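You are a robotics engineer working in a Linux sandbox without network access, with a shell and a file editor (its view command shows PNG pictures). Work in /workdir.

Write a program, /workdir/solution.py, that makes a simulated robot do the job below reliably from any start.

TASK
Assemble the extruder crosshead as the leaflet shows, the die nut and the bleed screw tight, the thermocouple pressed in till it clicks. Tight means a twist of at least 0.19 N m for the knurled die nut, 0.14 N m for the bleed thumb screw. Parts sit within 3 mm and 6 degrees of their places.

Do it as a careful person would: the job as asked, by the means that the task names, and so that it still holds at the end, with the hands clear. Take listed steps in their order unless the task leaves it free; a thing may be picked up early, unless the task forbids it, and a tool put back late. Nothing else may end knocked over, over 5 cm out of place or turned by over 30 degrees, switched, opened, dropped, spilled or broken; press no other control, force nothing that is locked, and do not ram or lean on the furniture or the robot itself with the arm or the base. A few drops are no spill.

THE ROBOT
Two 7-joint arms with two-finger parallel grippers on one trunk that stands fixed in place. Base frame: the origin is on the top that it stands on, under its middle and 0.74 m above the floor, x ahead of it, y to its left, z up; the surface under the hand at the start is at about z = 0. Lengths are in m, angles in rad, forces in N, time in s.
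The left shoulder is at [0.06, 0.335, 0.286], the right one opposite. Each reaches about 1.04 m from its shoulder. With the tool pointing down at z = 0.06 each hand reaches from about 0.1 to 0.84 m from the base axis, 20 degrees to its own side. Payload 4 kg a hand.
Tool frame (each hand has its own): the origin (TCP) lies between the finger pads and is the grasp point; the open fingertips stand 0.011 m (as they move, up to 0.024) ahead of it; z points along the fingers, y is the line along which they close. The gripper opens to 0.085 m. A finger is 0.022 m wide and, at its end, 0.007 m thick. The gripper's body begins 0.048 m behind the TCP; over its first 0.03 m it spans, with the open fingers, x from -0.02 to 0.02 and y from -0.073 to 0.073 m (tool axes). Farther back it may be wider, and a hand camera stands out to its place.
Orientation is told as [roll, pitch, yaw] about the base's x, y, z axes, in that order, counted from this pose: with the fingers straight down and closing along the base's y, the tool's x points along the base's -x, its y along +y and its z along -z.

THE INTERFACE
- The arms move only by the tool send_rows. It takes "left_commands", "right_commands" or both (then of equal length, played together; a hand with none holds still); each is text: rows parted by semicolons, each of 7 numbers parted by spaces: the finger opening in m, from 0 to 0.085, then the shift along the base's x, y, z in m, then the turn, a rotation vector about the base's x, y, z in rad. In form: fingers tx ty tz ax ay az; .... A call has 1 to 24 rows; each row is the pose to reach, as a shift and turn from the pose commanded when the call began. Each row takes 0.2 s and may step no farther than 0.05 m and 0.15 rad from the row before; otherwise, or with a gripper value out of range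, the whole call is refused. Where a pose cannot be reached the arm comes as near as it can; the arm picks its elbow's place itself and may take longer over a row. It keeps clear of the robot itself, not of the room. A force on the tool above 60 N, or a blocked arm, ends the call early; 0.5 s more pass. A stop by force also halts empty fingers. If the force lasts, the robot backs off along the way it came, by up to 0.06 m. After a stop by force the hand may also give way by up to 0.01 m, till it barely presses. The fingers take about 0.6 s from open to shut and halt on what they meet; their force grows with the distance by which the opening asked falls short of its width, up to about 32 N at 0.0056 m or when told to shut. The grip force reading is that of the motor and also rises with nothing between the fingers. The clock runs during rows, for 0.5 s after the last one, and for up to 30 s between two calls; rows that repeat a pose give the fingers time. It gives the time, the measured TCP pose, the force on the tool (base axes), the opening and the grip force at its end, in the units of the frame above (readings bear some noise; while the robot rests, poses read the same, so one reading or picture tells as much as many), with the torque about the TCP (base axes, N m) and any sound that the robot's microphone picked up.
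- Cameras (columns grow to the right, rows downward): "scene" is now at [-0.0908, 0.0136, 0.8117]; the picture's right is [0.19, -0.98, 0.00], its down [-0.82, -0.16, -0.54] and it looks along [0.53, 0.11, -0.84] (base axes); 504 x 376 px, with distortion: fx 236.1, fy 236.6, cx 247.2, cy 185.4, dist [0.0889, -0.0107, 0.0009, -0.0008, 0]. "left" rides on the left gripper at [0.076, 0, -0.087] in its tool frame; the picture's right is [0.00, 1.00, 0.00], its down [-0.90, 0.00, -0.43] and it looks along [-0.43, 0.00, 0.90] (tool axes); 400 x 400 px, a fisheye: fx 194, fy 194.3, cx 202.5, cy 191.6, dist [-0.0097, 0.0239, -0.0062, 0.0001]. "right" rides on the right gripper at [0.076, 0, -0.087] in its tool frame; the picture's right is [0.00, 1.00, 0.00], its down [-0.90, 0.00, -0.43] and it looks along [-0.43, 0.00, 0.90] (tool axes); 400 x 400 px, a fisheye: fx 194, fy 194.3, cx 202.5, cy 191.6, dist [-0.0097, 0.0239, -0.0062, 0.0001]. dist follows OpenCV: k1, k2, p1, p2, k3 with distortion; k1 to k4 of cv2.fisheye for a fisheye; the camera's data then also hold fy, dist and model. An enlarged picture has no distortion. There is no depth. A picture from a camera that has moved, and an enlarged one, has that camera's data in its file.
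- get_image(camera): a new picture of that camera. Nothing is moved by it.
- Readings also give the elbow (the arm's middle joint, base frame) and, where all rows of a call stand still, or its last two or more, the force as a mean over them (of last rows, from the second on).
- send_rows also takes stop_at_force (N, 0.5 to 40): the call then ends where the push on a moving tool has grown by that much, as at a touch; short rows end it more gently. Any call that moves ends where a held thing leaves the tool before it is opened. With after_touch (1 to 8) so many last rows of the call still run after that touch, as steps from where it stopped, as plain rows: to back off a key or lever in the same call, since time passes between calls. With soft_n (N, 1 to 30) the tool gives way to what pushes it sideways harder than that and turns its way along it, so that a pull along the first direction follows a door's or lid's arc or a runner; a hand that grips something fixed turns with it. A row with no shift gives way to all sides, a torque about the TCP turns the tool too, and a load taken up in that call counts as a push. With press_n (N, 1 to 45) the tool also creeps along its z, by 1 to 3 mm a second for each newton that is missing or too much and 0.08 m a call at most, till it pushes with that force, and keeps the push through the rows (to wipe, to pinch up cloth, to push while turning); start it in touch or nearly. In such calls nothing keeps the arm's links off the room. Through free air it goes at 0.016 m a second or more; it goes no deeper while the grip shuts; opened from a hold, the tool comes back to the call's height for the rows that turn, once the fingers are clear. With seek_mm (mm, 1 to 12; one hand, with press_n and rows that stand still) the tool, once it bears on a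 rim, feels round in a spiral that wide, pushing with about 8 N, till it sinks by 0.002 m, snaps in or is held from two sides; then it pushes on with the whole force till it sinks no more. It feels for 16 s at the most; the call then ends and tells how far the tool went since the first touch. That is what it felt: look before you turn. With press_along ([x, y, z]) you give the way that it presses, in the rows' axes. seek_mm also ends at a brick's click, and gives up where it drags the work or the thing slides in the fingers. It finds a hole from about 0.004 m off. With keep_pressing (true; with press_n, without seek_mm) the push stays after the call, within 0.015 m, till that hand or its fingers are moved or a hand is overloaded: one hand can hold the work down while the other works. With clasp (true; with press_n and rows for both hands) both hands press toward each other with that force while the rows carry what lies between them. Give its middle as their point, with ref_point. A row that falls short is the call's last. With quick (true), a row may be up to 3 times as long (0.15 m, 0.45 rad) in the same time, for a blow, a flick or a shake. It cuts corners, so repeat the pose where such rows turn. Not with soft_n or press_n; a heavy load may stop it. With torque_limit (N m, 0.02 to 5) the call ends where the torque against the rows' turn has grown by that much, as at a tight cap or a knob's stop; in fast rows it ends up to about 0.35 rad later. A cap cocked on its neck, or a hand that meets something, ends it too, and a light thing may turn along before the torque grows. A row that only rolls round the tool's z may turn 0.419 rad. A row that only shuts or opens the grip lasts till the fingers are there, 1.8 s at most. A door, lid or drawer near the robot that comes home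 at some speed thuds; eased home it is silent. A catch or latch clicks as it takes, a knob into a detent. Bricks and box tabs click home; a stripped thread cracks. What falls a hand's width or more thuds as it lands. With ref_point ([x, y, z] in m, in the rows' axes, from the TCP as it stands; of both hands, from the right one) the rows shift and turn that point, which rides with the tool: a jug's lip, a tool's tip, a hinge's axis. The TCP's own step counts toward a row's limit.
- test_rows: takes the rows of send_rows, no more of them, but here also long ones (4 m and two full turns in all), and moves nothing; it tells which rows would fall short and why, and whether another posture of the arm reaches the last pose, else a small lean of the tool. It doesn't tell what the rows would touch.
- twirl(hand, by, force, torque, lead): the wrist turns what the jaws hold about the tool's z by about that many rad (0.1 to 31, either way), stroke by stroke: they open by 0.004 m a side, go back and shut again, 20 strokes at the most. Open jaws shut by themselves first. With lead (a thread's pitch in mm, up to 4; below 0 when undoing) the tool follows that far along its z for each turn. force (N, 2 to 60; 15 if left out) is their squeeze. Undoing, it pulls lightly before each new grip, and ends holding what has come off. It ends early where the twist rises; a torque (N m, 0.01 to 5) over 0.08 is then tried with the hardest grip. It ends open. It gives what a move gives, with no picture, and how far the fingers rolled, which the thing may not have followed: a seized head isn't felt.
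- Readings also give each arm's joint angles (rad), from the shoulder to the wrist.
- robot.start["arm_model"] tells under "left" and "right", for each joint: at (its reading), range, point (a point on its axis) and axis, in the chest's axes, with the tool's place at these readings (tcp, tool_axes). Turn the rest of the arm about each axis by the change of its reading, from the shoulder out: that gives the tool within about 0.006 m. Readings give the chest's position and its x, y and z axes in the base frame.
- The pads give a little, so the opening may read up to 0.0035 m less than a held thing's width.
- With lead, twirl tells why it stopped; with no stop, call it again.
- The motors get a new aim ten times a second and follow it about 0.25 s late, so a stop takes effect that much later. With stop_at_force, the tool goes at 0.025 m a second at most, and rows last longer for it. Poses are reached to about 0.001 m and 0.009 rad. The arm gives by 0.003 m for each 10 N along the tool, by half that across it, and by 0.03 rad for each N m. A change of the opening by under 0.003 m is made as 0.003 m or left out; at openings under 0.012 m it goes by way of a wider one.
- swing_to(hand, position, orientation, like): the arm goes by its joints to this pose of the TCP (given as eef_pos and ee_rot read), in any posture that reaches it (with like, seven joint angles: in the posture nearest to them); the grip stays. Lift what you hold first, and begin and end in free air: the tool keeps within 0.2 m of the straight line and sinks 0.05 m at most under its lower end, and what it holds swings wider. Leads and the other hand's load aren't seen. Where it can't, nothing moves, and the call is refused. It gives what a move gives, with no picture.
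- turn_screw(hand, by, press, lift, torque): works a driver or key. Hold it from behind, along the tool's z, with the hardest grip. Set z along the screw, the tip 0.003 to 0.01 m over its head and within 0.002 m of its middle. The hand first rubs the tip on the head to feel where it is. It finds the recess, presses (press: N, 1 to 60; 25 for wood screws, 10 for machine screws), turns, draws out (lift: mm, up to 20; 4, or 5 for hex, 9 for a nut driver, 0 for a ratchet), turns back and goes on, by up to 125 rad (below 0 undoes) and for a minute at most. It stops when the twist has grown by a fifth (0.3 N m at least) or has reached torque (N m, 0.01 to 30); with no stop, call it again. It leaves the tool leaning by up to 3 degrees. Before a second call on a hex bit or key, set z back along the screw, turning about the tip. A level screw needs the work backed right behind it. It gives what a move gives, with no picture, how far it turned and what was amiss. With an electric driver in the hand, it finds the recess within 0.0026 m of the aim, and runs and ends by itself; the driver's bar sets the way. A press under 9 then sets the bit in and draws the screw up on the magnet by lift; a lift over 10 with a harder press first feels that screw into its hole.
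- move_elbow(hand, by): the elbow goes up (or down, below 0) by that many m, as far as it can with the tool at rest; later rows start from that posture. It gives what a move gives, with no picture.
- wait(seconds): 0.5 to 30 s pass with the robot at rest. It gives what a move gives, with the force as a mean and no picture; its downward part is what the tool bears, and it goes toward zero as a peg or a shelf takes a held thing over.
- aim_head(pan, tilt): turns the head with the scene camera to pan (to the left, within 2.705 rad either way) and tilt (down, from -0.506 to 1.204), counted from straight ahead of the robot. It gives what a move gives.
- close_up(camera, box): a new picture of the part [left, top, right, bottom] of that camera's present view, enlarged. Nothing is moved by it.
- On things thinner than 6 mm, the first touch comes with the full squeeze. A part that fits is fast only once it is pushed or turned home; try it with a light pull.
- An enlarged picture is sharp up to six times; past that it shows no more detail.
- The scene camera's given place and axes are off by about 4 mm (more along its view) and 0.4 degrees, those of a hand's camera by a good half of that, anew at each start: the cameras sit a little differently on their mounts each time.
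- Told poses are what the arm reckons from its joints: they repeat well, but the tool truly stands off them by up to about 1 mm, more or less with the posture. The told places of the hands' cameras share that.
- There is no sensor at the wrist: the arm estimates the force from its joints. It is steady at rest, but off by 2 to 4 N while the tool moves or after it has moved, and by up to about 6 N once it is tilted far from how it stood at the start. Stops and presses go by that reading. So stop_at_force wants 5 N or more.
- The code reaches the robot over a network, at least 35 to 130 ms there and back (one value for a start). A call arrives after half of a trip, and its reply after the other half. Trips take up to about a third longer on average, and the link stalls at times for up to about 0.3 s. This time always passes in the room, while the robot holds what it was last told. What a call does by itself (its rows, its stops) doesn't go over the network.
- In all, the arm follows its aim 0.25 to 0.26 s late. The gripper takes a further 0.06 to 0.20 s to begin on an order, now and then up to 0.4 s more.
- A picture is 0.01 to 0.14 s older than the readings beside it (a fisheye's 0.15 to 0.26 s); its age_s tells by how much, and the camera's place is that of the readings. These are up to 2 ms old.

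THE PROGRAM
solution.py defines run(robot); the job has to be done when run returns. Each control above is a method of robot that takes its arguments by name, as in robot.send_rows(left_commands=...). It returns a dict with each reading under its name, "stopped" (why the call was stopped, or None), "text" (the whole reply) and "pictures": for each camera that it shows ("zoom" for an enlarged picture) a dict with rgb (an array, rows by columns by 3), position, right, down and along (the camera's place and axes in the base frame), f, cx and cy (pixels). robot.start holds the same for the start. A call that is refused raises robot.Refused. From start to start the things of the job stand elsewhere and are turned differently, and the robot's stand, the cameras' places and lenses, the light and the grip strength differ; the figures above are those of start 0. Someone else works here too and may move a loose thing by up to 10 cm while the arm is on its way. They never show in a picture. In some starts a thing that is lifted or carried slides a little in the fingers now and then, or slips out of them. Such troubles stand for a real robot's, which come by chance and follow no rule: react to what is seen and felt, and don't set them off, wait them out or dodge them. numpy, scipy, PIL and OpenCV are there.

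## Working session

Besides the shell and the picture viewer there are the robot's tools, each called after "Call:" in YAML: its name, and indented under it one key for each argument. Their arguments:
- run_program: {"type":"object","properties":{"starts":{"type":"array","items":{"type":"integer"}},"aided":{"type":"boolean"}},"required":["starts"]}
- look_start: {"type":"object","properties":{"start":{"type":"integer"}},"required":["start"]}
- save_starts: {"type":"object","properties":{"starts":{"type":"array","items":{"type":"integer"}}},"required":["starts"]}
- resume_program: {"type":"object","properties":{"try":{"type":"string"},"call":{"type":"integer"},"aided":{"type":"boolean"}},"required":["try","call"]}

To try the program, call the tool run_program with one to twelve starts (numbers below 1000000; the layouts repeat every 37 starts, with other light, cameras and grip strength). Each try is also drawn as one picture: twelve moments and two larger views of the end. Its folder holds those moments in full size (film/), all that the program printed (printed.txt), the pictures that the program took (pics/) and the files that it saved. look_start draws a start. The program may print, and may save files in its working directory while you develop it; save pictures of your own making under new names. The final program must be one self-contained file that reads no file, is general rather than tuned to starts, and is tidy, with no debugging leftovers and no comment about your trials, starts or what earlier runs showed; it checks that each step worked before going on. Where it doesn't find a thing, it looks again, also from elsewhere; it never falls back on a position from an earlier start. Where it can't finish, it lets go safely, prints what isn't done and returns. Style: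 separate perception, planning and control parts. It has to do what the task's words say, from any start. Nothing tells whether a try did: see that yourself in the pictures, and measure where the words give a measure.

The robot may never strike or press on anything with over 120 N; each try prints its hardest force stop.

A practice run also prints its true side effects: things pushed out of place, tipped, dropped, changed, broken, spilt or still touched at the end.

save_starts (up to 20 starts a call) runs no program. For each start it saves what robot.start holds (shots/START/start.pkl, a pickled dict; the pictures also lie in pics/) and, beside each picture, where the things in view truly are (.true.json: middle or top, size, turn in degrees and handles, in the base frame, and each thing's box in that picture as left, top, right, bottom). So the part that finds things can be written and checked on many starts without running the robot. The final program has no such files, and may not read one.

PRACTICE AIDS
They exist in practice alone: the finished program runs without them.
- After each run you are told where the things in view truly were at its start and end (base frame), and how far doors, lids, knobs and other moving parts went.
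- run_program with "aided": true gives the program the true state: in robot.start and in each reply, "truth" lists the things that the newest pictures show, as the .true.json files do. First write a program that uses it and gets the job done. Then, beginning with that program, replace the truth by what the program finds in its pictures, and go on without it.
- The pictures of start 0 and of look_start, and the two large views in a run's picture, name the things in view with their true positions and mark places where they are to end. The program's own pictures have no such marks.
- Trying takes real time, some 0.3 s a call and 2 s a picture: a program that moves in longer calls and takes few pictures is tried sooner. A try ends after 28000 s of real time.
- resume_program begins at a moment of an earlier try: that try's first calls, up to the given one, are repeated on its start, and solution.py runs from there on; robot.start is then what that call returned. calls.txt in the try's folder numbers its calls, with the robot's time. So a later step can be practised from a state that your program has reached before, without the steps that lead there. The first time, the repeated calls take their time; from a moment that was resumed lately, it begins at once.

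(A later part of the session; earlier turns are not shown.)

```bash
cd /workdir; cat src/p9_job.py src/p8_lookout.py; cat dev/logx.py; cat dev/build.sh; cat dev/ed.py
```

```text
# ======================================================================================
# The job: the leaflet's steps
# ======================================================================================

ATTEMPTS = 16


class Job:
    """Does the steps in their order, each until it is seen, heard or felt to be done."""

    def __init__(self, rig, scene):
        self.rig, self.scene = rig, scene
        self.planner = Planner(rig.arms, scene)
        self.pilot = Pilot(rig, self.planner)
        self.lookout = Lookout(rig, self.pilot, self.planner, scene)
        self.handler = Handler(rig, self.pilot, self.planner, scene)

    def prepare(self):
        for _ in range(3):
            try:
                self.lookout.begin()
                return self.lookout.survey()
            except Trouble as trouble:
                print(f"Looking over the bench: {trouble}.")
        raise Trouble("the bench could not be measured")

    def complete(self, seat):
        self.planner.shunned.clear()
        self.planner.dead_ends.clear()
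        for _ in range(ATTEMPTS):
            try:
                if seat not in self.scene.fitted:
                    self.advance(seat)
                if seat in self.scene.fitted and self.fasten(seat):
                    return
            except Trouble as trouble:
                print(f"Fitting the {seat.kind.name}: {trouble}.")
                with suppress(Trouble):
                    self.recover(seat)
        raise Trouble(f"the {seat.kind.name} could not be fitted")

    def advance(self, seat):
        """Takes a part one leg of the way to its seat."""
        self.handler.put_aside()
        part, leg = self.next_leg(seat)
        self.handler.take(part, leg)
        if not leg.grip.rough:
            self.handler.regard()
        if leg.target.enclosed:
            self.handler.insert(seat, leg.target)
            self.confirm(seat)
        else:
            self.handler.set_down(leg.target)

    def next_leg(self, seat):
        """A part to take next and its leg: toward the seat, or else to where there is more room."""
        parts = self.lookout.find(seat.kind)
        if not parts:
            raise Trouble("it is nowhere to be seen")
        parts.sort(key=lambda part: level_distance(part.middle, self.scene.crosshead.middle))
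        for part in parts:
            if leg := self.planner.leg(part, seat, self.rig.joints):
                return part, leg
        for part in parts:
            if clearing := self.planner.clearing(part, seat, self.rig.joints):
                return clearing
        for part in parts:
            self.scene.loose.remove(part)
        self.lookout.look_at(parts[0].middle)
        raise Trouble("no way was found to grip it where it seems to lie")

    def confirm(self, seat, least=0.4):
        """Counts a part as fitted if it is seen at its seat; else it is loose again, or lost."""
        hand, target, astray = self.pilot.at_work, seat.part(self.scene.crosshead).middle + 0.01 * EZ, []
        self.scene.fitted.pop(seat, None)
        for view in chain([self.rig.close_up(hand, target, 0.15)], self.lookout.views_round(hand, target, 0.2, 0.15)):
            part, height = self.scene.seated(view, seat, least)
            if height < (seat.thread + 2) * MM:
                self.scene.fitted[seat] = part
                return
            astray += [part] * bool(part)
        self.scene.loose += astray[1:2]
        raise Trouble("it does not sit in its place")

    def fasten(self, seat):
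        """Does what a fitted part still needs; whether it is fast."""
        if seat.twist:
            return self.handler.screw_in(seat)
        return not seat.push or self.rig.clicks or self.handler.click_in(seat)

    def recover(self, seat):
        """Empties the hand, and looks for a part that went astray: at its seat and under the hand."""
        under = self.rig.tool(self.pilot.at_work)[:3, 3] * (1, 1, 0) + 0.02 * EZ
        self.handler.put_aside()
        at_seat = level_distance(under, seat.part(self.scene.crosshead).middle) < 0.04
        if seat in self.scene.fitted or (at_seat and seat.kind in self.scene.missing()):
            with suppress(Trouble):
                self.confirm(seat, 0.4 if seat in self.scene.fitted else 0.62)
        if seat.kind in self.scene.missing():
            self.lookout.look_at(under)

    def leave(self):
        """Lets go of what is held and takes the hands clear."""
        with suppress(Trouble):
            self.handler.put_aside()
        for hand in (self.pilot.at_work, other(self.pilot.at_work)):
            with suppress(Trouble):
                self.pilot.park(hand)


def run(robot):
    rig, job, steps = Rig(robot), None, list(SEATS)
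    try:
        job = Job(rig, find_bench(rig))
        job.prepare()
        while steps:
            job.complete(steps[0])
            steps.pop(0)
    except Trouble as trouble:
        print(f"Stopped: {trouble}. Not done: {', '.join(seat.kind.name for seat in steps)}.")
    finally:
        if job:
            job.leave()


# ======================================================================================
# The job: looking over the bench
# ======================================================================================

def find_bench(rig):
    """The scene with the crosshead roughly placed; the head looks round if it is not in view."""
    view = rig.camera("scene")
    for target in ((0.3, 0, 0), (0.3, 0.3, 0), (0.3, -0.3, 0), (0.7, 0, 0), None):
        crosshead = find_crosshead(view)
        if crosshead:
            return Scene(crosshead)
        if target:
            view = rig.aim_head(np.array(target))
    raise Trouble("the crosshead is not to be seen")


class Lookout:
    """Takes the pictures that keep the scene up to date."""

    def __init__(self, rig, pilot, planner, scene):
        self.rig, self.pilot, self.planner, self.scene = rig, pilot, planner, scene

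    def begin(self):
        """Places the leaflet and the crosshead, and with the crosshead finds how the cameras sit."""
        rig, scene = self.rig, self.scene
        self.pilot.park(*HANDS)
        self.place_leaflet(rig.aim_head(scene.crosshead.middle))
        views = {hand: taken for hand in HANDS
                 if (taken := list(self.views_round(hand, scene.crosshead.middle, 0.26, 0.28)))}
        if not views:
            raise Trouble("neither hand can get a view of the crosshead")
        scene.crosshead, mounts, support = calibrate(scene.crosshead, views)
        if support < 0.5:
            raise Trouble("the crosshead does not look as expected")
        self.pilot.park(*HANDS)
        view = rig.close_up("scene", (scene.crosshead.middle + scene.rack.middle) / 2, 0.7)
        rig.mounts.update(mounts, scene=head_mount(view, [scene.crosshead, scene.rack]))

    def place_leaflet(self, view):
        scene = self.scene
        near = scene.leaflet.pose if scene.leaflet else scene.crosshead.pose @ frame((0, 0.29, 0))
        match = find_leaflet(view, near, [scene.crosshead, scene.rack, scene.wall])
        if match.quality > 0.5:
            scene.leaflet = match.body

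    def views_round(self, hand, target, distance, span):
        """Close-ups of a place from up to three sides."""
        views = []
        for _ in range(3):
            outlooks = (outlook for outlook in self.planner.outlooks(hand, target, distance, self.rig.joints)
                        if all(angle_between(outlook.camera[:3, 0], view.pose[:3, 0]) > 1.5 for view in views))
            if not self.stand_at(hand, outlooks):
                return
            views.append(self.rig.close_up(hand, target, span))
            yield views[-1]

    def stand_at(self, hand, outlooks):
        """Takes a hand to the first of some outlooks that it can get to."""
        for outlook in islice(outlooks, 4):
            with suppress(Trouble):
                self.pilot.go_to(hand, outlook.joints, outlook.camera @ inverse(HAND_CAMERA), WIDEST)
                return True
        return False

    def survey(self):
        """Looks over the bench with the head, until nothing is missing."""
        rig, scene = self.rig, self.scene
        self.pilot.park(*HANDS)
        self.place_leaflet(rig.aim_head(scene.crosshead.middle))
        todo, scene.seen[:] = scene.clear_in(rig.camera("scene")), False
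        places = scene.places()
        while todo.any() and (scene.missing() or scene.remoteness()[todo].min() < 1):
            first = places[todo][scene.remoteness()[todo].argmin()]
            target = places[todo & (np.linalg.norm(places - first, axis=1) < 0.2)].mean(0) + 0.03 * EZ
            scene.update(rig.close_up("scene", target, 0.48))
            todo &= ~scene.seen & (np.linalg.norm(places - first, axis=1) > 0.05)

    def search(self, kinds, looks):
        """Looks with the hands where nothing has looked yet, while one of some kinds is missing."""
        scene, places = self.scene, self.scene.places()
        todo = Obstacles([scene.crosshead, scene.wall, *self.planner.stands]).distance(places + 5 * MM * EZ, 0.01) > 0
        for _ in range(looks):
            todo &= ~scene.seen
            if not todo.any() or not set(kinds) & set(scene.missing()):
                return
            around = np.linalg.norm(places[todo, None] - places[todo], axis=2) < 0.1
            target = places[todo][(around @ np.exp(-scene.remoteness()[todo] ** 4 / 2)).argmax()]
            self.look_at(target + 0.03 * EZ)
            todo &= np.linalg.norm(places - target, axis=1) > 0.05

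    def look_at(self, target):
        """Looks at a place from above with whichever hand is handier."""
        joints = self.rig.joints
        choices = [(hand, list(islice(self.planner.outlooks(hand, target, 0.3, joints), 4))) for hand in HANDS]
        for hand, outlooks in sorted(choices, key=lambda choice: choice[1][0].cost if choice[1] else np.inf):
            if self.stand_at(hand, outlooks):
                return self.scene.update(self.rig.close_up(hand, target, 0.36))

    def look_on_crosshead(self):
        """Looks for loose parts on top of the crosshead, where they are not sought otherwise."""
        self.scene.levels = LOW_LEVELS + HIGH_LEVELS
        self.look_at(self.scene.crosshead.middle + 0.03 * EZ)
        self.scene.levels = LOW_LEVELS

    def find(self, kind):
        """The loose parts of a kind; if none is known, it looks ever more thoroughly."""
        scene = self.scene
        if not scene.found(kind):
            scene.forget_doubtful()
            self.survey()
            self.search([kind], 10)
        if not scene.found(kind):
            self.look_on_crosshead()
        if not scene.found(kind):
            scene.forget_doubtful()
            scene.seen[:] = False
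            self.search([kind], 25)
        return scene.found(kind)


# ---- dev logging
import time, pickle, traceback, resource
np.set_printoptions(precision=4,suppress=True,linewidth=200)
if 'REPLAY' not in globals():
    LOG=open('log.txt','w'); REC=open('replies.pkl','wb')
    def log(*a,_p=print): _p(*a,file=LOG,flush=True)
else: REC=None
_call=Rig.call; NC=[0]
def _slim(r):
    r=dict(r)
    if r.get('pictures'): r['pictures']={k:{a:b for a,b in p.items() if a!='rgb'} for k,p in r['pictures'].items()}
    return r
_init=Rig.__init__
def _init2(self,robot):
    if REC: pickle.dump(('start',{},_slim(robot.start)),REC); REC.flush()
    _init(self,robot)
Rig.__init__=_init2
def _logged(self,name,**k):
    h=k.get('hand') or ('left' if 'left_commands' in k else 'right' if 'right_commands' in k else None)
    opts={a:b for a,b in k.items() if a not in('left_commands','right_commands','hand','position','orientation','like')}
    NC[0]+=1
    try: r=_call(self,name,**k)
    except Refusal as e:
        if REC: pickle.dump((name,k,str(e)),REC); REC.flush()
        NC[0]-=1; log('  #%d'%NC[0],name,h,'REFUSED',e,self.joints[h].round(2) if h else '',np.round(k.get('like',0),2)); raise
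    if REC: pickle.dump((name,k,_slim(r)),REC); REC.flush()
    if h:
        extra=np.round(self.joints[h]-k['like'],2) if 'like' in k else self.joints[h].round(2)
        log('  #%d'%NC[0],'%.1f'%r['time_s'],name,h[0],opts or '',(self.tool(h)[:3,3]*1000).round(1),'w%.1f'%(self.width(h)*1000),'F',np.round(self.readings[h+'_wrist_force'],1),'q',extra)
        known=('time_s','left_','right_','chest','head','left j','right j')
        for l in r['text'].split('\n'):
            if l.strip() and not l.startswith(known): log('      |',l[:200])
    else: log('  #%d'%NC[0],name,opts)
    return r
Rig.call=_logged
def show(p): return '%s%s t%d q%.2f'%(p.kind.name.split()[-1][:4],(p.middle*1000).round().astype(int),np.degrees(np.arccos(np.clip(p.axis[2],-1,1))),p.quality)
_update=Scene.update
def _update2(self,view):
    a=list(self.loose); t=time.process_time(); _update(self,view)
    log('    update %.1fs'%(time.process_time()-t),'-',[show(p) for p in a if p not in self.loose],'+',[show(p) for p in self.loose if p not in a])
Scene.update=_update2
_cal=calibrate
def calibrate(c,v):
    r=_cal(c,v); log('CAL',r[0].pose[:2,3],np.degrees(np.arctan2(r[0].pose[1,0],r[0].pose[0,0])).round(2),'was',c.pose[:2,3],{h:(len(v[h]),(m[:3,3]*1000).round(1),np.degrees(Rotation.from_matrix(m[:3,:3]).as_rotvec()).round(2)) for h,m in r[1].items()},r[2]); return r
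_hm=head_mount
def head_mount(v,b):
    m=_hm(v,b); log('HEAD',(m[:3,3]*1000).round(1),np.degrees(Rotation.from_matrix(m[:3,:3]).as_rotvec()).round(2)); return m
def usage(): return 'cpu %.0fs mem %dMB'%(time.process_time(),resource.getrusage(resource.RUSAGE_SELF).ru_maxrss/1024)
def pd(a,b): d=inverse(a)@b; return '%s/%s'%((d[:3,3]*1000).round(1),np.degrees(Rotation.from_matrix(d[:3,:3]).as_rotvec()).round(1))
def wrap(owner,name,post=None,pre=None):
    f=globals()[name] if owner is None else getattr(owner,name)
    def g(*a,**k):
        if pre: log(pre(*a,**k))
        t=time.process_time(); r=f(*a,**k)
        if post: log('   ',name,'%.1fs'%(time.process_time()-t),post(r,*a,**k))
        return r
    if owner is None: globals()[name]=g
    else: setattr(owner,name,g)
def gs(g): return 'pitch %.0f w%.0f lvl %.0f'%(np.degrees(np.arccos(np.clip(-g.pose[2,2],-1,1))),g.width*1000,(g.pose[2,3]+tip_reach(g.width)*g.pose[2,2])*1000)
def ls(l): return l and '%s %s lean %.0f cost %.1f to %s'%(l.hand,gs(l.grip),np.degrees(np.arccos(min(1,-l.pick.tool[2,2]))),l.cost,'seat' if l.target.enclosed else show(l.target.part))
wrap(None,'measure_held',lambda r,v,p,tool,w,s:'%s sup %.2f'%(pd(tool,r[0].pose@inverse(p.pose)@tool),r[1]))
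wrap(None,'measure_crosshead',lambda r,v,c,s:pd(c.pose,r.pose))
wrap(None,'measure_seated',lambda r,v,p,s,h:'%s %s sup %.2f'%(p.kind.name,pd(p.pose,r[0].pose),r[1]))
wrap(Scene,'measure',lambda r,s,v,p:'%s %s sup %.2f'%(show(r[0]),pd(p.pose,r[0].pose),r[1]))
wrap(Planner,'leg',lambda r,s,p,seat,j:'%s %s'%(show(p),ls(r)))
wrap(Handler,'lower',lambda r,s,seat,stop:'%s %.1f'%(seat.kind.name,r*1000))
wrap(Planner,'clearing',lambda r,s,p,seat,j:r and '%s %s rough %s'%(show(r[0]),ls(r[1]),r[1].grip.rough))
wrap(Job,'complete',pre=lambda s,seat:'===== %s #%d %s'%(seat.kind.name,NC[0],usage()))
_print=print
def print(*a): log('PRINT',*a); _print('#%d'%NC[0],*a)
_run=run
def run(robot):
    try: _run(robot)
    except Exception: log(traceback.format_exc()); _print(traceback.format_exc()[-200:])
    _print(usage())
def dump_state(job):
    sc,h=job.scene,job.handler.hold
    pickle.dump(dict(X=sc.crosshead.pose,L=sc.leaflet and sc.leaflet.pose,seen=sc.seen,mounts=job.rig.mounts,loose=[(KINDS.index(p.kind),p.pose,p.grain,p.quality,p.floor) for p in sc.loose],
        fitted=[(SEATS.index(s),p.pose) for s,p in sc.fitted.items()],hold=h and (h.hand,KINDS.index(h.kind),h.grip.pose,h.grip.width)),open('state_%d.pkl'%NC[0],'wb'))
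JOB=[]; _ji=Job.__init__
def _ji2(s,*a): _ji(s,*a); JOB.append(s)
Job.__init__=_ji2
_cu=Rig.close_up
def _cu2(s,*a):
    v=_cu(s,*a)
    if REC and JOB: dump_state(JOB[0])
    return v
Rig.close_up=_cu2
#!/bin/bash
# build.sh [dev files...] : solution.py = src + dev files
cd /workdir; cat src/p*.py > solution.py; for f in "$@"; do cat dev/$f >> solution.py; done; python3 -m py_compile solution.py && wc -l solution.py
def sub(p,a,b,n=1):
    s=open(p).read(); assert s.count(a)>=1,(p,a); open(p,'w').write(s.replace(a,b,n))
def between(p,a,b,new):
    s=open(p).read(); i=s.index(a); j=s.index(b,i) if b else len(s); open(p,'w').write(s[:i]+new+s[j:])
P0,P1,M,R,P2,P3,P4,P5,P6,P7,P8,P9=['/workdir/src/'+f+'.py' for f in 'p0_base p1_shapes p1b_models p1c_robot p2_view p3_match p4_scene p5_plan p6_planner p7_control p8_lookout p9_job'.split()]
```

```bash
cd /workdir; cat src/p0_base.py src/p1b_models.py src/p1c_robot.py
```

```text
"""Assemble the extruder crosshead as its leaflet shows.

The file has five parts: models (the shapes of the parts, the bench and the robot), perception
(finding and measuring those shapes in pictures), planning (grips, postures and clear paths),
control (guarded moves) and the job itself. Lengths are in m unless a name or note says mm.
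"""
from collections import defaultdict
from contextlib import contextmanager, suppress
from dataclasses import dataclass, replace
from functools import cached_property, lru_cache
from itertools import chain, islice, product

import cv2
import numpy as np
from scipy.spatial.transform import Rotation

MM = 0.001
EX, EY, EZ = np.eye(3)
HANDS = ("left", "right")


def other(hand):
    return HANDS[hand == "left"]


class Trouble(Exception):
    """A step did not work; the message says what was seen or felt."""


class Refusal(Trouble):
    """The robot refused a call."""


# ======================================================================================
# Geometry
# ======================================================================================

def dot(a, b):
    return np.einsum("...i,...i", a, b)


def unit(v):
    v = np.asarray(v, float)
    return v / np.maximum(np.sqrt(dot(v, v)), 1e-12)[..., None]


def turn(axis, angle):
    """Rotation matrix about a unit axis, or a stack of them for an array of angles."""
    x, y, z = axis
    cross = np.array([[0, -z, y], [z, 0, -x], [-y, x, 0]])
    angle = np.asarray(angle, float)[..., None, None]
    return np.eye(3) + np.sin(angle) * cross + (1 - np.cos(angle)) * (cross @ cross)


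def frame(origin=(0, 0, 0), axes=np.eye(3)):
    """A pose as a 4 by 4 matrix, or a stack of them."""
    pose = np.zeros((*np.broadcast_shapes(np.shape(origin)[:-1], np.shape(axes)[:-2]), 4, 4))
    pose[..., :3, :3], pose[..., :3, 3], pose[..., 3, 3] = axes, origin, 1
    return pose


def inverse(pose):
    return frame(-pose[:3, 3] @ pose[:3, :3], pose[:3, :3].T)


def placed(pose, points):
    """Points given in a frame, expressed in that frame's parent."""
    if pose.ndim > 2:
        return points @ pose[..., :3, :3].swapaxes(-1, -2) + pose[..., None, :3, 3]
    return np.asarray(points) @ pose[:3, :3].T + pose[:3, 3]


def local(pose, points):
    """Points given in a frame's parent, expressed in that frame."""
    return (np.asarray(points) - pose[:3, 3]) @ pose[:3, :3]


def shifted(pose, shift):
    return frame(pose[..., :3, 3] + shift, pose[..., :3, :3])


def turned(pose, rotation, about):
    return frame(about + rotation @ (pose[:3, 3] - about), rotation @ pose[:3, :3])


def nudged(pose, twist):
    """The pose moved by a small shift and rotation vector, both in its own axes."""
    return pose @ frame(twist[:3], Rotation.from_rotvec(twist[3:]).as_matrix())


def axes_along(z):
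    """Some right-handed axes with the given z."""
    z = unit(z)
    x = unit(np.cross(EY if abs(z[1]) < 0.9 else EX, z))
    return np.c_[x, np.cross(z, x), z]


def angle_between(a, b):
    return float(np.arccos(np.clip(unit(a) @ unit(b), -1, 1)))


def rotation_between(start, end):
    return Rotation.from_matrix(end[:3, :3] @ start[:3, :3].T).as_rotvec()


def alike(a, b, distance, angle):
    """Whether two poses lie within a distance and an angle of each other."""
    return np.linalg.norm(a[:3, 3] - b[:3, 3]) < distance and np.linalg.norm(rotation_between(a, b)) < angle


def level_distance(a, b):
    return float(np.hypot(a[0] - b[0], a[1] - b[1]))


# ======================================================================================
# Models: the parts and the bench (sizes in mm)
# ======================================================================================

ALONG_X = turn(EY, np.pi / 2)
HEATER_HOLES = [(x, y) for x in (-35, 35) for y in (-35, 35)]

# The crosshead's frame lies on the bench under its bore: x toward the bleed block, y to the wall.
CROSSHEAD = Shape(
    Block((-135, 112), (-58, 58), (0, 8.3), "blue"),
    Block((-48, 48), (-48, 48), (8.3, 66), "steel"),
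    Block((-128, -48), (-27, 27), (8.3, 62), "steel"),
    Block((48, 100), (-18, 18), (8.3, 56), "steel"),
    rod(29.5, -140, -128, "steel", (0, 0, 40.3), ALONG_X),
    Lathed(["steel", (0, 66), (21.25, 66), (21.25, 81), (20.2, 82), (16.3, 82), (15.4, 80.5), "hole", (0, 80.5)]),
    *(rod(5.5, 8.3, 14.5, "steel", (x, y, 0)) for x in (-120, 97) for y in (-45, 45)),
    *(spot(6.35, (x, y, 66)) for x, y in HEATER_HOLES),
    spot(3.1, (-68, 0, 62)),
    spot(4.2, (82, 0, 56)),
    Block((-108.35, -99.65), (-20.3, 20.3), (62, 62.02), "hole"))

RACK_HOLES = [*((x, -24, 6.35) for x in (-72, -24, 24, 72)), (72, 24, 4.2), (24, 24, 6.2), (-24, 24, 3.1)]
RACK = Shape(
    Block((-96, 96), (-52, 52), (0, 24), "cream"),
    *(spot(radius, (x, y, 24)) for x, y, radius in RACK_HOLES),
    Block((-76.35, -67.65), (3.7, 44.3), (24, 24.02), "hole"))
RACK_PLACE = frame((-0.285, -0.006, 0))

# The heights at which a loose part may rest: that of its underside, and that of the surface round it.
LOW_LEVELS = ((0, 0), (8.3, 8.3), (24, 24), (6, 24))
HIGH_LEVELS = ((56, 56), (62, 62), (66, 66))

MAT = Block((-655, 645), (-350, 500), (-30, 0))
WALL = Shape(Block((-1500, 1500), (490, 600), (0, 540), "wall"),
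             *(Block((side * 640, side * 730), (370, 520), (0, 900), "wall") for side in (-1, 1)))

LEAFLET = Shape(
    Block((-210.5, 210.5), (0, 1.5), (0, 305), "paper", frame((0, -0.096, 0), turn(EX, -0.52))),
    Block((-210.5, 210.5), (-94, 96), (0, 2), "paper"), printed=True)
# Until the leaflet is found, the arms keep out of the whole space before the wall where it may stand.
LEAFLET_ZONE = Shape(Block((-380, 380), (110, 490), (0, 270), "paper"), printed=True)


@dataclass(eq=False)
class Kind:
    """A kind of part. Its frame is at the middle of its underside, z up as it is fitted."""
    name: str
    shape: Shape
    count: int
    tilts: tuple        # tilts of its axis, in degrees, at which it can rest on the bench
    widths: tuple       # (width along y, lowest z, highest z) of each stretch that the pads can grip
    depths: tuple = ()  # the same along x, for a part that is not round

    @property
    def round(self):
        return not self.depths

    @cached_property
    def height(self):
        return self.shape.skin(2 * MM)[:, 2].max()

    @cached_property
    def foot(self):
        """The radius of its lower end."""
        points = self.shape.skin(2 * MM)
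        return np.linalg.norm(points[points[:, 2] < 10 * MM, :2], axis=1).max()

    @lru_cache(maxsize=None)
    def rests(self):
        """Its poses at rest on the bench, with its middle over the origin."""
        turns = [turn(EY, np.radians(tilt)) for tilt in self.tilts]
        if not self.round:
            turns.append(turn(EY, np.pi / 2) @ turn(EZ, np.pi / 2))
        return [frame((*(-R[:2, 2] * self.height / 2), -(self.shape.skin(2 * MM) @ R[2]).min()), R) for R in turns]

    def steady_rests(self):
        """The rests in which it is safe to set it down: on a broad end or on its side."""
        def steady(rest):
            points = placed(rest, self.shape.skin(2 * MM))
            return np.linalg.norm(points[points[:, 2] < 0.3 * MM, :2], axis=1).max() > 4 * MM
        return [rest for rest in self.rests() if steady(rest)]


HEATER = Kind("cartridge heater", Shape(Lathed([
    "steel", (0, 0), (5.1, 0), (6.1, 1), (6.1, 41), "ceramic", (8.4, 41), (8.4, 59.5), (7.9, 60), (2.9, 60),
    "brass", (2.9, 65.6), (2.5, 66), (0, 66)])),
    4, (0, 87), ((12, 1, 41), (16.7, 41, 60)))
SLIDE = Kind("screen slide", Shape(
    Block((-4, 4), (-20, 20), (0, 47), "steel"), Block((-5.3, 5.3), (-18.3, 18.3), (47, 63), "red"),
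    Block((-7, 7), (-18.3, 18.3), (48.5, 61.3), "red"), Block((-5.3, 5.3), (-20, 20), (48.5, 61.3), "red"),
    spot(15, (4, 0, 19), "brass", ALONG_X), spot(15, (-4, 0, 19), "brass", ALONG_X.T)),
    1, (0, 86, 180), ((40, 0, 63),), ((8, 0, 47), (14.1, 47, 63)))
THERMOCOUPLE = Kind("thermocouple", Shape(Lathed([
    "steel", (0, 0.7), (1.9, 0.7), (2.9, 1.8), (2.9, 18.4), (6.7, 18.4), (7.6, 19.4), (7.6, 31.7), (7, 32.6),
    "yellow", (7, 50.9), (5.9, 52), (0, 52)])),
    1, (0, 93, 180), ((15.6, 18, 32), (14.1, 32, 52)))
SCREW = Kind("bleed screw", Shape(Lathed([
    "brass", (0, 0), (3, 0), (3.9, 1), (3.9, 13), (7, 13), (7, 18), (12.6, 18), (12.6, 30.4), (12, 31), (0, 31)])),
    1, (0, 65, 90, 180), ((7.8, 1, 13), (14, 13, 18), (25.8, 18, 31)))
CARTRIDGE = Kind("flow cartridge", Shape(Lathed([
    "steel", (0, 0), (14, 0), (15, 1), (15, 12), "black", (15, 14), "steel", (15, 26.2), "black", (15, 35),
    "steel", (15, 67), (13.9, 68), (7.2, 68), (6.2, 67), "hole", (0, 67)])),
    1, (0, 90, 180), ((30, 0, 68),))
TIP = Kind("guide tip", Shape(Lathed([
    "brass", (0, 0), (4.9, 0), (5.9, 1), (5.9, 19), (7.9, 19), (7.9, 28), (2, 40.3), (0, 40.3)])),
    1, (0, 88), ((11.8, 1, 19), (15.8, 19, 28)))
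CUP = Kind("die cup", Shape(Lathed([
    "black", (10, 12), (15.3, 12), (15.3, 1), (16.3, 0), (19, 0), (19, 33.2), (18.2, 34), (12, 34), (11.3, 33.2),
    (11.3, 28), (10, 28), (10, 12)])),
    1, (0, 90, 180), ((38.1, 0, 34),))
DIE = Kind("extrusion die", Shape(Lathed([
    "steel", (2.4, 6), (6, 0), (11, 0), (11, 6), (8, 6), (8, 17), (7, 18), (2.4, 18), "hole", (2.4, 6)])),
    1, (0, 103, 180), ((21.8, 0, 6), (16, 6, 17)))
RING = Kind("thrust ring", Shape(Lathed([
    "copper", (8.4, 0.8), (9.2, 0), (17.2, 0), (18, 0.8), (18, 8.2), (17.2, 9), (9.2, 9), (8.4, 8.2), (8.4, 0.8)])),
    1, (0, 90), ((36, 0, 9),))
NUT = Kind("die nut", Shape(Lathed([
    "hole", (11.9, 57), (22, 57), (22, 0), "gunmetal", (26, 0), (27, 1), (27, 62.2), (26, 63), (11.9, 63),
    (11.9, 57)])),
    1, (0, 90, 180), ((53.9, 0, 63),))
KINDS = (HEATER, SLIDE, THERMOCOUPLE, SCREW, CARTRIDGE, TIP, CUP, DIE, RING, NUT)


@dataclass(eq=False)
class Part(Body):
    kind: Kind
    floor: float = 0.0
    grain: float = np.inf   # the pixel size of the picture in which it was found
    quality: float = 0.0    # how well it matched there

    @property
    def axis(self):
        return self.pose[:3, 2]

    @property
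    def lowest(self):
        return self.skin(2 * MM)[:, 2].min()


@dataclass(eq=False)
class Seat:
    """Where a part belongs on the crosshead (mm)."""
    kind: Kind
    place: tuple        # of the part's underside, when it is home
    mouth: float        # how far above that it first meets its hole's rim
    clear: float        # how far above that it is clear of all that it goes over
    thread: float = 0   # how far above that it rests on its thread
    lead: float = 0     # of that thread
    twist: float = 0    # N m to which it is screwed tight
    push: float = 0     # N with which it is pressed till it clicks

    def part(self, crosshead):
        """The part at home."""
        return Part(self.kind.shape, crosshead.pose @ frame(np.array(self.place) * MM), self.kind)


# The steps, in the leaflet's order.
SEATS = (*(Seat(HEATER, (x, y, 26), 40, 40) for x, y in HEATER_HOLES),
         Seat(SLIDE, (-104, 0, 22), 40, 40),
         Seat(THERMOCOUPLE, (-68, 0, 44), 18, 18, push=20),
         Seat(SCREW, (82, 0, 43), 13, 13, thread=8, lead=1.35, twist=0.2),
         Seat(CARTRIDGE, (0, 0, 26), 56, 56),
         Seat(TIP, (0, 0, 74.5), 19.5, 19.5),
         Seat(CUP, (0, 0, 82), 12, 34),
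         Seat(DIE, (0, 0, 110), 6, 6),
         Seat(RING, (0, 0, 116), 12, 12),
         Seat(NUT, (0, 0, 69), 13, 59, thread=8, lead=2, twist=0.27))


# ======================================================================================
# Models: the robot (sizes in mm)
# ======================================================================================

FINGERS_DOWN = np.diag([-1.0, 1.0, -1.0])
HAND_CAMERA = frame((0.076, 0, -0.087), np.c_[EY, (-0.902, 0, -0.432), (-0.432, 0, 0.902)])
PAD_LENGTH, PAD_WIDTH, WIDEST = 37.5 * MM, 22 * MM, 85 * MM

TRUNK = Body(Shape(
    rod(50, 0, 42),
    Block((-45, 40), (-34, 34), (42, 90)),
    Block((-45, 72), (-33, 33), (88, 104)),
    Block((-30, 16), (-22, 22), (0, 640), pose=frame((0, 0, 0.1), turn(EY, -0.19)))), np.eye(4))
HEAD = Body(Shape(rod(75, 720, 900, at=(-115, 0, 0))), np.eye(4))


def tip_reach(width):
    """How far the fingertips stand ahead of the TCP at an opening."""
    return np.sqrt((57 * MM) ** 2 - (width / 2 - 5.2 * MM) ** 2) - 32.7 * MM


@lru_cache(maxsize=None)
def hand_shape(opening_mm):
    """The gripper with its camera, in the tool frame."""
    half, tip = opening_mm / 2, tip_reach(opening_mm * MM) / MM
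    link = np.array([0, 54 - half - 16, -80 - tip + 44])
    lean = frame(np.array([0, half + 16, tip - 44]) * MM, turn(EX, np.arctan2(-link[1], link[2])))
    fingers = [solid for side in (frame(), frame(axes=turn(EZ, np.pi))) for solid in (
        Block((-11, 11), (half, half + 6.5), (tip - 37.5, tip), pose=side),
        Block((-11, 11), (half + 6.5, half + 14), (tip - 44, tip - 6), pose=side),
        Block((-18, 18), (-14, 14), (-2, np.linalg.norm(link) + 12), pose=side @ lean))]
    return Shape(*fingers, Block((-20, 20), (-42, 42), (-100, -48)), rod(38, -200, -100),
                 Block((-56, -30), (-17, 17), (-122, -84)), Block((36, 100), (-14, 14), (-120, -90)),
                 Block((0, 80), (-45, 45), (-175, -133)))


@lru_cache(maxsize=None)
def hand_points(opening_mm):
    """Points on the gripper's surface, closest together on the fingers."""
    return np.vstack([placed(solid.pose, solid.skin(8 * MM if k in (0, 1, 3, 4) else 19 * MM))
                      for k, solid in enumerate(hand_shape(opening_mm).solids)])


@lru_cache(maxsize=None)
def hand_corners(shut_mm, open_mm):
    """The foremost corners of the pads as they grip, and of the open gripper's pieces."""
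    blocks = [*hand_shape(shut_mm).solids[0:4:3], *hand_shape(open_mm).solids]
    return np.vstack([placed(block.pose, block.half * np.array([(x, y, -1 if block.pose[2, 2] < 0 else 1)
                                                                for x in (-1, 1) for y in (-1, 1)]))
                      for block in blocks if isinstance(block, Block)])


class Arm:
    """The kinematics of one arm, and its links as chains of balls."""
    # Each ball: the two points of the chain that it lies between, how far along, and its radius.
    BALLS = ([(1, 3, share, 0.058) for share in (0.15, 0.3, 0.45, 0.6, 0.75, 0.88)] + [(3, 5, 0, 0.072)]
             + [(3, 5, share, 0.05) for share in (0.2, 0.4, 0.6, 0.8)] + [(5, 7, 0, 0.06), (5, 7, 0.17, 0.05),
                                                                           (5, 7, 0.33, 0.042)])
    RADII = np.array([ball[3] for ball in BALLS])
    SWIVELS = np.radians([0, -20, 20, -40, 40, -60, 60, -80, 80])

    def __init__(self, model, chest):
        self.low, self.high = np.array(model["range"]).T
        points = np.array([*model["point"], model["tcp"]]) + chest
        axes, tool = np.array(model["axis"]), np.array(model["tool_axes"]).T
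        for j in range(6, -1, -1):
            back = turn(unit(axes[j]), -model["at"][j])
            points[j + 1:] = points[j] + (points[j + 1:] - points[j]) @ back.T
            axes[j + 1:], tool = axes[j + 1:] @ back.T, back @ tool
        self.points, self.axes, self.tool = points, np.round(axes), tool
        self.shoulder = np.array([*points[0, :2], points[1, 2]])
        self.upper, self.fore, self.hand = np.diff(points[[1, 3, 5, 7], 2])
        self.column = Body(Shape(rod(48, 0, 160), rod(64, 160, 345)), frame(self.shoulder * (1, 1, 0)))

    def forward(self, joints):
        """For each posture: the joints' places followed by the TCP's, the tool's axes, the joints' axes."""
        joints = np.atleast_2d(joints)
        rotation = np.tile(np.eye(3), (len(joints), 1, 1))
        places, axes = np.tile(self.points, (len(joints), 1, 1)), np.empty((len(joints), 7, 3))
        for j in range(7):
            axes[:, j] = rotation @ self.axes[j]
            rotation = rotation @ turn(self.axes[j], joints[:, j])
            places[:, j + 1] = places[:, j] + rotation @ (self.points[j + 1] - self.points[j])
        return places, rotation @ self.tool, axes

    def tool_pose(self, joints):
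        places, rotation, _ = self.forward(joints)
        return frame(places[0, 7], rotation[0])

    def balls(self, places):
        return np.stack([places[:, a] + share * (places[:, b] - places[:, a]) for a, b, share, _ in self.BALLS], 1)

    def bodies(self, joints, opening):
        """The whole arm as an obstacle."""
        places, rotation, _ = self.forward(joints)
        ends = (self.shoulder, places[0, 3], places[0, 5], places[0, 5] + 0.12 * rotation[0, :, 2])
        links = [rod(radius, -50, np.linalg.norm(b - a) / MM + over, at=a / MM, axes=axes_along(b - a))
                 for a, b, radius, over in zip(ends, ends[1:], (60, 56, 48), (55, 45, 0))]
        return [self.column, Body(Shape(*links), np.eye(4)),
                Body(hand_shape(round(opening / MM)), frame(places[0, 7], rotation[0]))]

    def follow(self, joints, poses, steps=5):
        """The postures that the given ones slide into to reach the poses, and whether each got there."""
        joints = np.array(np.atleast_2d(joints), float)
        for _ in range(steps):
            places, rotation, axes = self.forward(joints)
            error = np.c_[poses[..., :3, 3] - places[:, 7],
                          Rotation.from_matrix(poses[..., :3, :3] @ rotation.transpose(0, 2, 1)).as_rotvec()]
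            slopes = np.concatenate([np.cross(axes, places[:, 7:] - places[:, :7]), axes], 2)
            damped = slopes.transpose(0, 2, 1) @ slopes + 1e-5 * np.eye(6)
            step = (slopes @ np.linalg.solve(damped, error[..., None]))[..., 0]
            joints += step / np.maximum(1, np.abs(step).max(1) / 0.4)[:, None]
        return joints, (np.linalg.norm(error, axis=1) < 0.002) & self.comfortable(joints)

    def strides(self, start, end):
        """A swing cut into pieces along each of which the tool keeps near the straight line."""
        path = self.forward(np.linspace(start, end, 9))[0][:, 7]
        astray = np.linalg.norm(path - np.linspace(path[0], path[-1], 9), axis=1).max()
        if astray < 0.15 and path[:, 2].min() > path[[0, -1], 2].min() - 0.03:
            return [end]
        return self.strides(start, (start + end) / 2) + self.strides((start + end) / 2, end)

    def comfortable(self, joints):
        """Whether each posture keeps off the joints' limits and off a straight elbow."""
        return ((joints > self.low + 0.09) & (joints < self.high - 0.09)).all(-1) & (joints[..., 3] > 0.3)

    def postures(self, poses):
        """Postures that nearly reach a stack of poses, with the elbow swivelled out of its highest
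        place by various angles. Returns each one's pose number, joints and swivel."""
        number, swivel = (grid.ravel() for grid in np.meshgrid(np.arange(len(poses)), self.SWIVELS))
        span = poses[number, :3, 3] - self.hand * poses[number, :3, 2] - self.shoulder
        cosine = ((span * span).sum(1) - self.upper ** 2 - self.fore ** 2) / (2 * self.upper * self.fore)
        bend, span = np.arccos(np.clip(cosine, -1, 1)), unit(span)
        up = unit(EZ - span * span[:, 2:])
        out = np.cos(swivel)[:, None] * up + np.sin(swivel)[:, None] * np.cross(span, up)
        lift = np.arctan2(self.fore * np.sin(bend), self.upper + self.fore * cosine)[:, None]
        z, y = np.cos(lift) * span + np.sin(lift) * out, np.cross(out, span)
        upper = np.stack([np.cross(y, z), y, z], 2)
        wrist = (upper @ turn(EY, bend)).transpose(0, 2, 1) @ poses[number, :3, :3] @ self.tool.T

        def euler(m, s):
            return np.c_[np.arctan2(s * m[:, 1, 2], s * m[:, 0, 2]), s * np.arccos(np.clip(m[:, 2, 2], -1, 1)),
                         np.arctan2(s * m[:, 2, 1], -s * m[:, 2, 0])]

        joints = np.vstack([np.c_[euler(upper, s), bend, euler(wrist, t)]
                            for s in (1, -1) for t in (1, -1)]) * self.axes.sum(1)
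        keep = self.comfortable(joints)
        return np.tile(number, 4)[keep], joints[keep], np.tile(swivel, 4)[keep]
```

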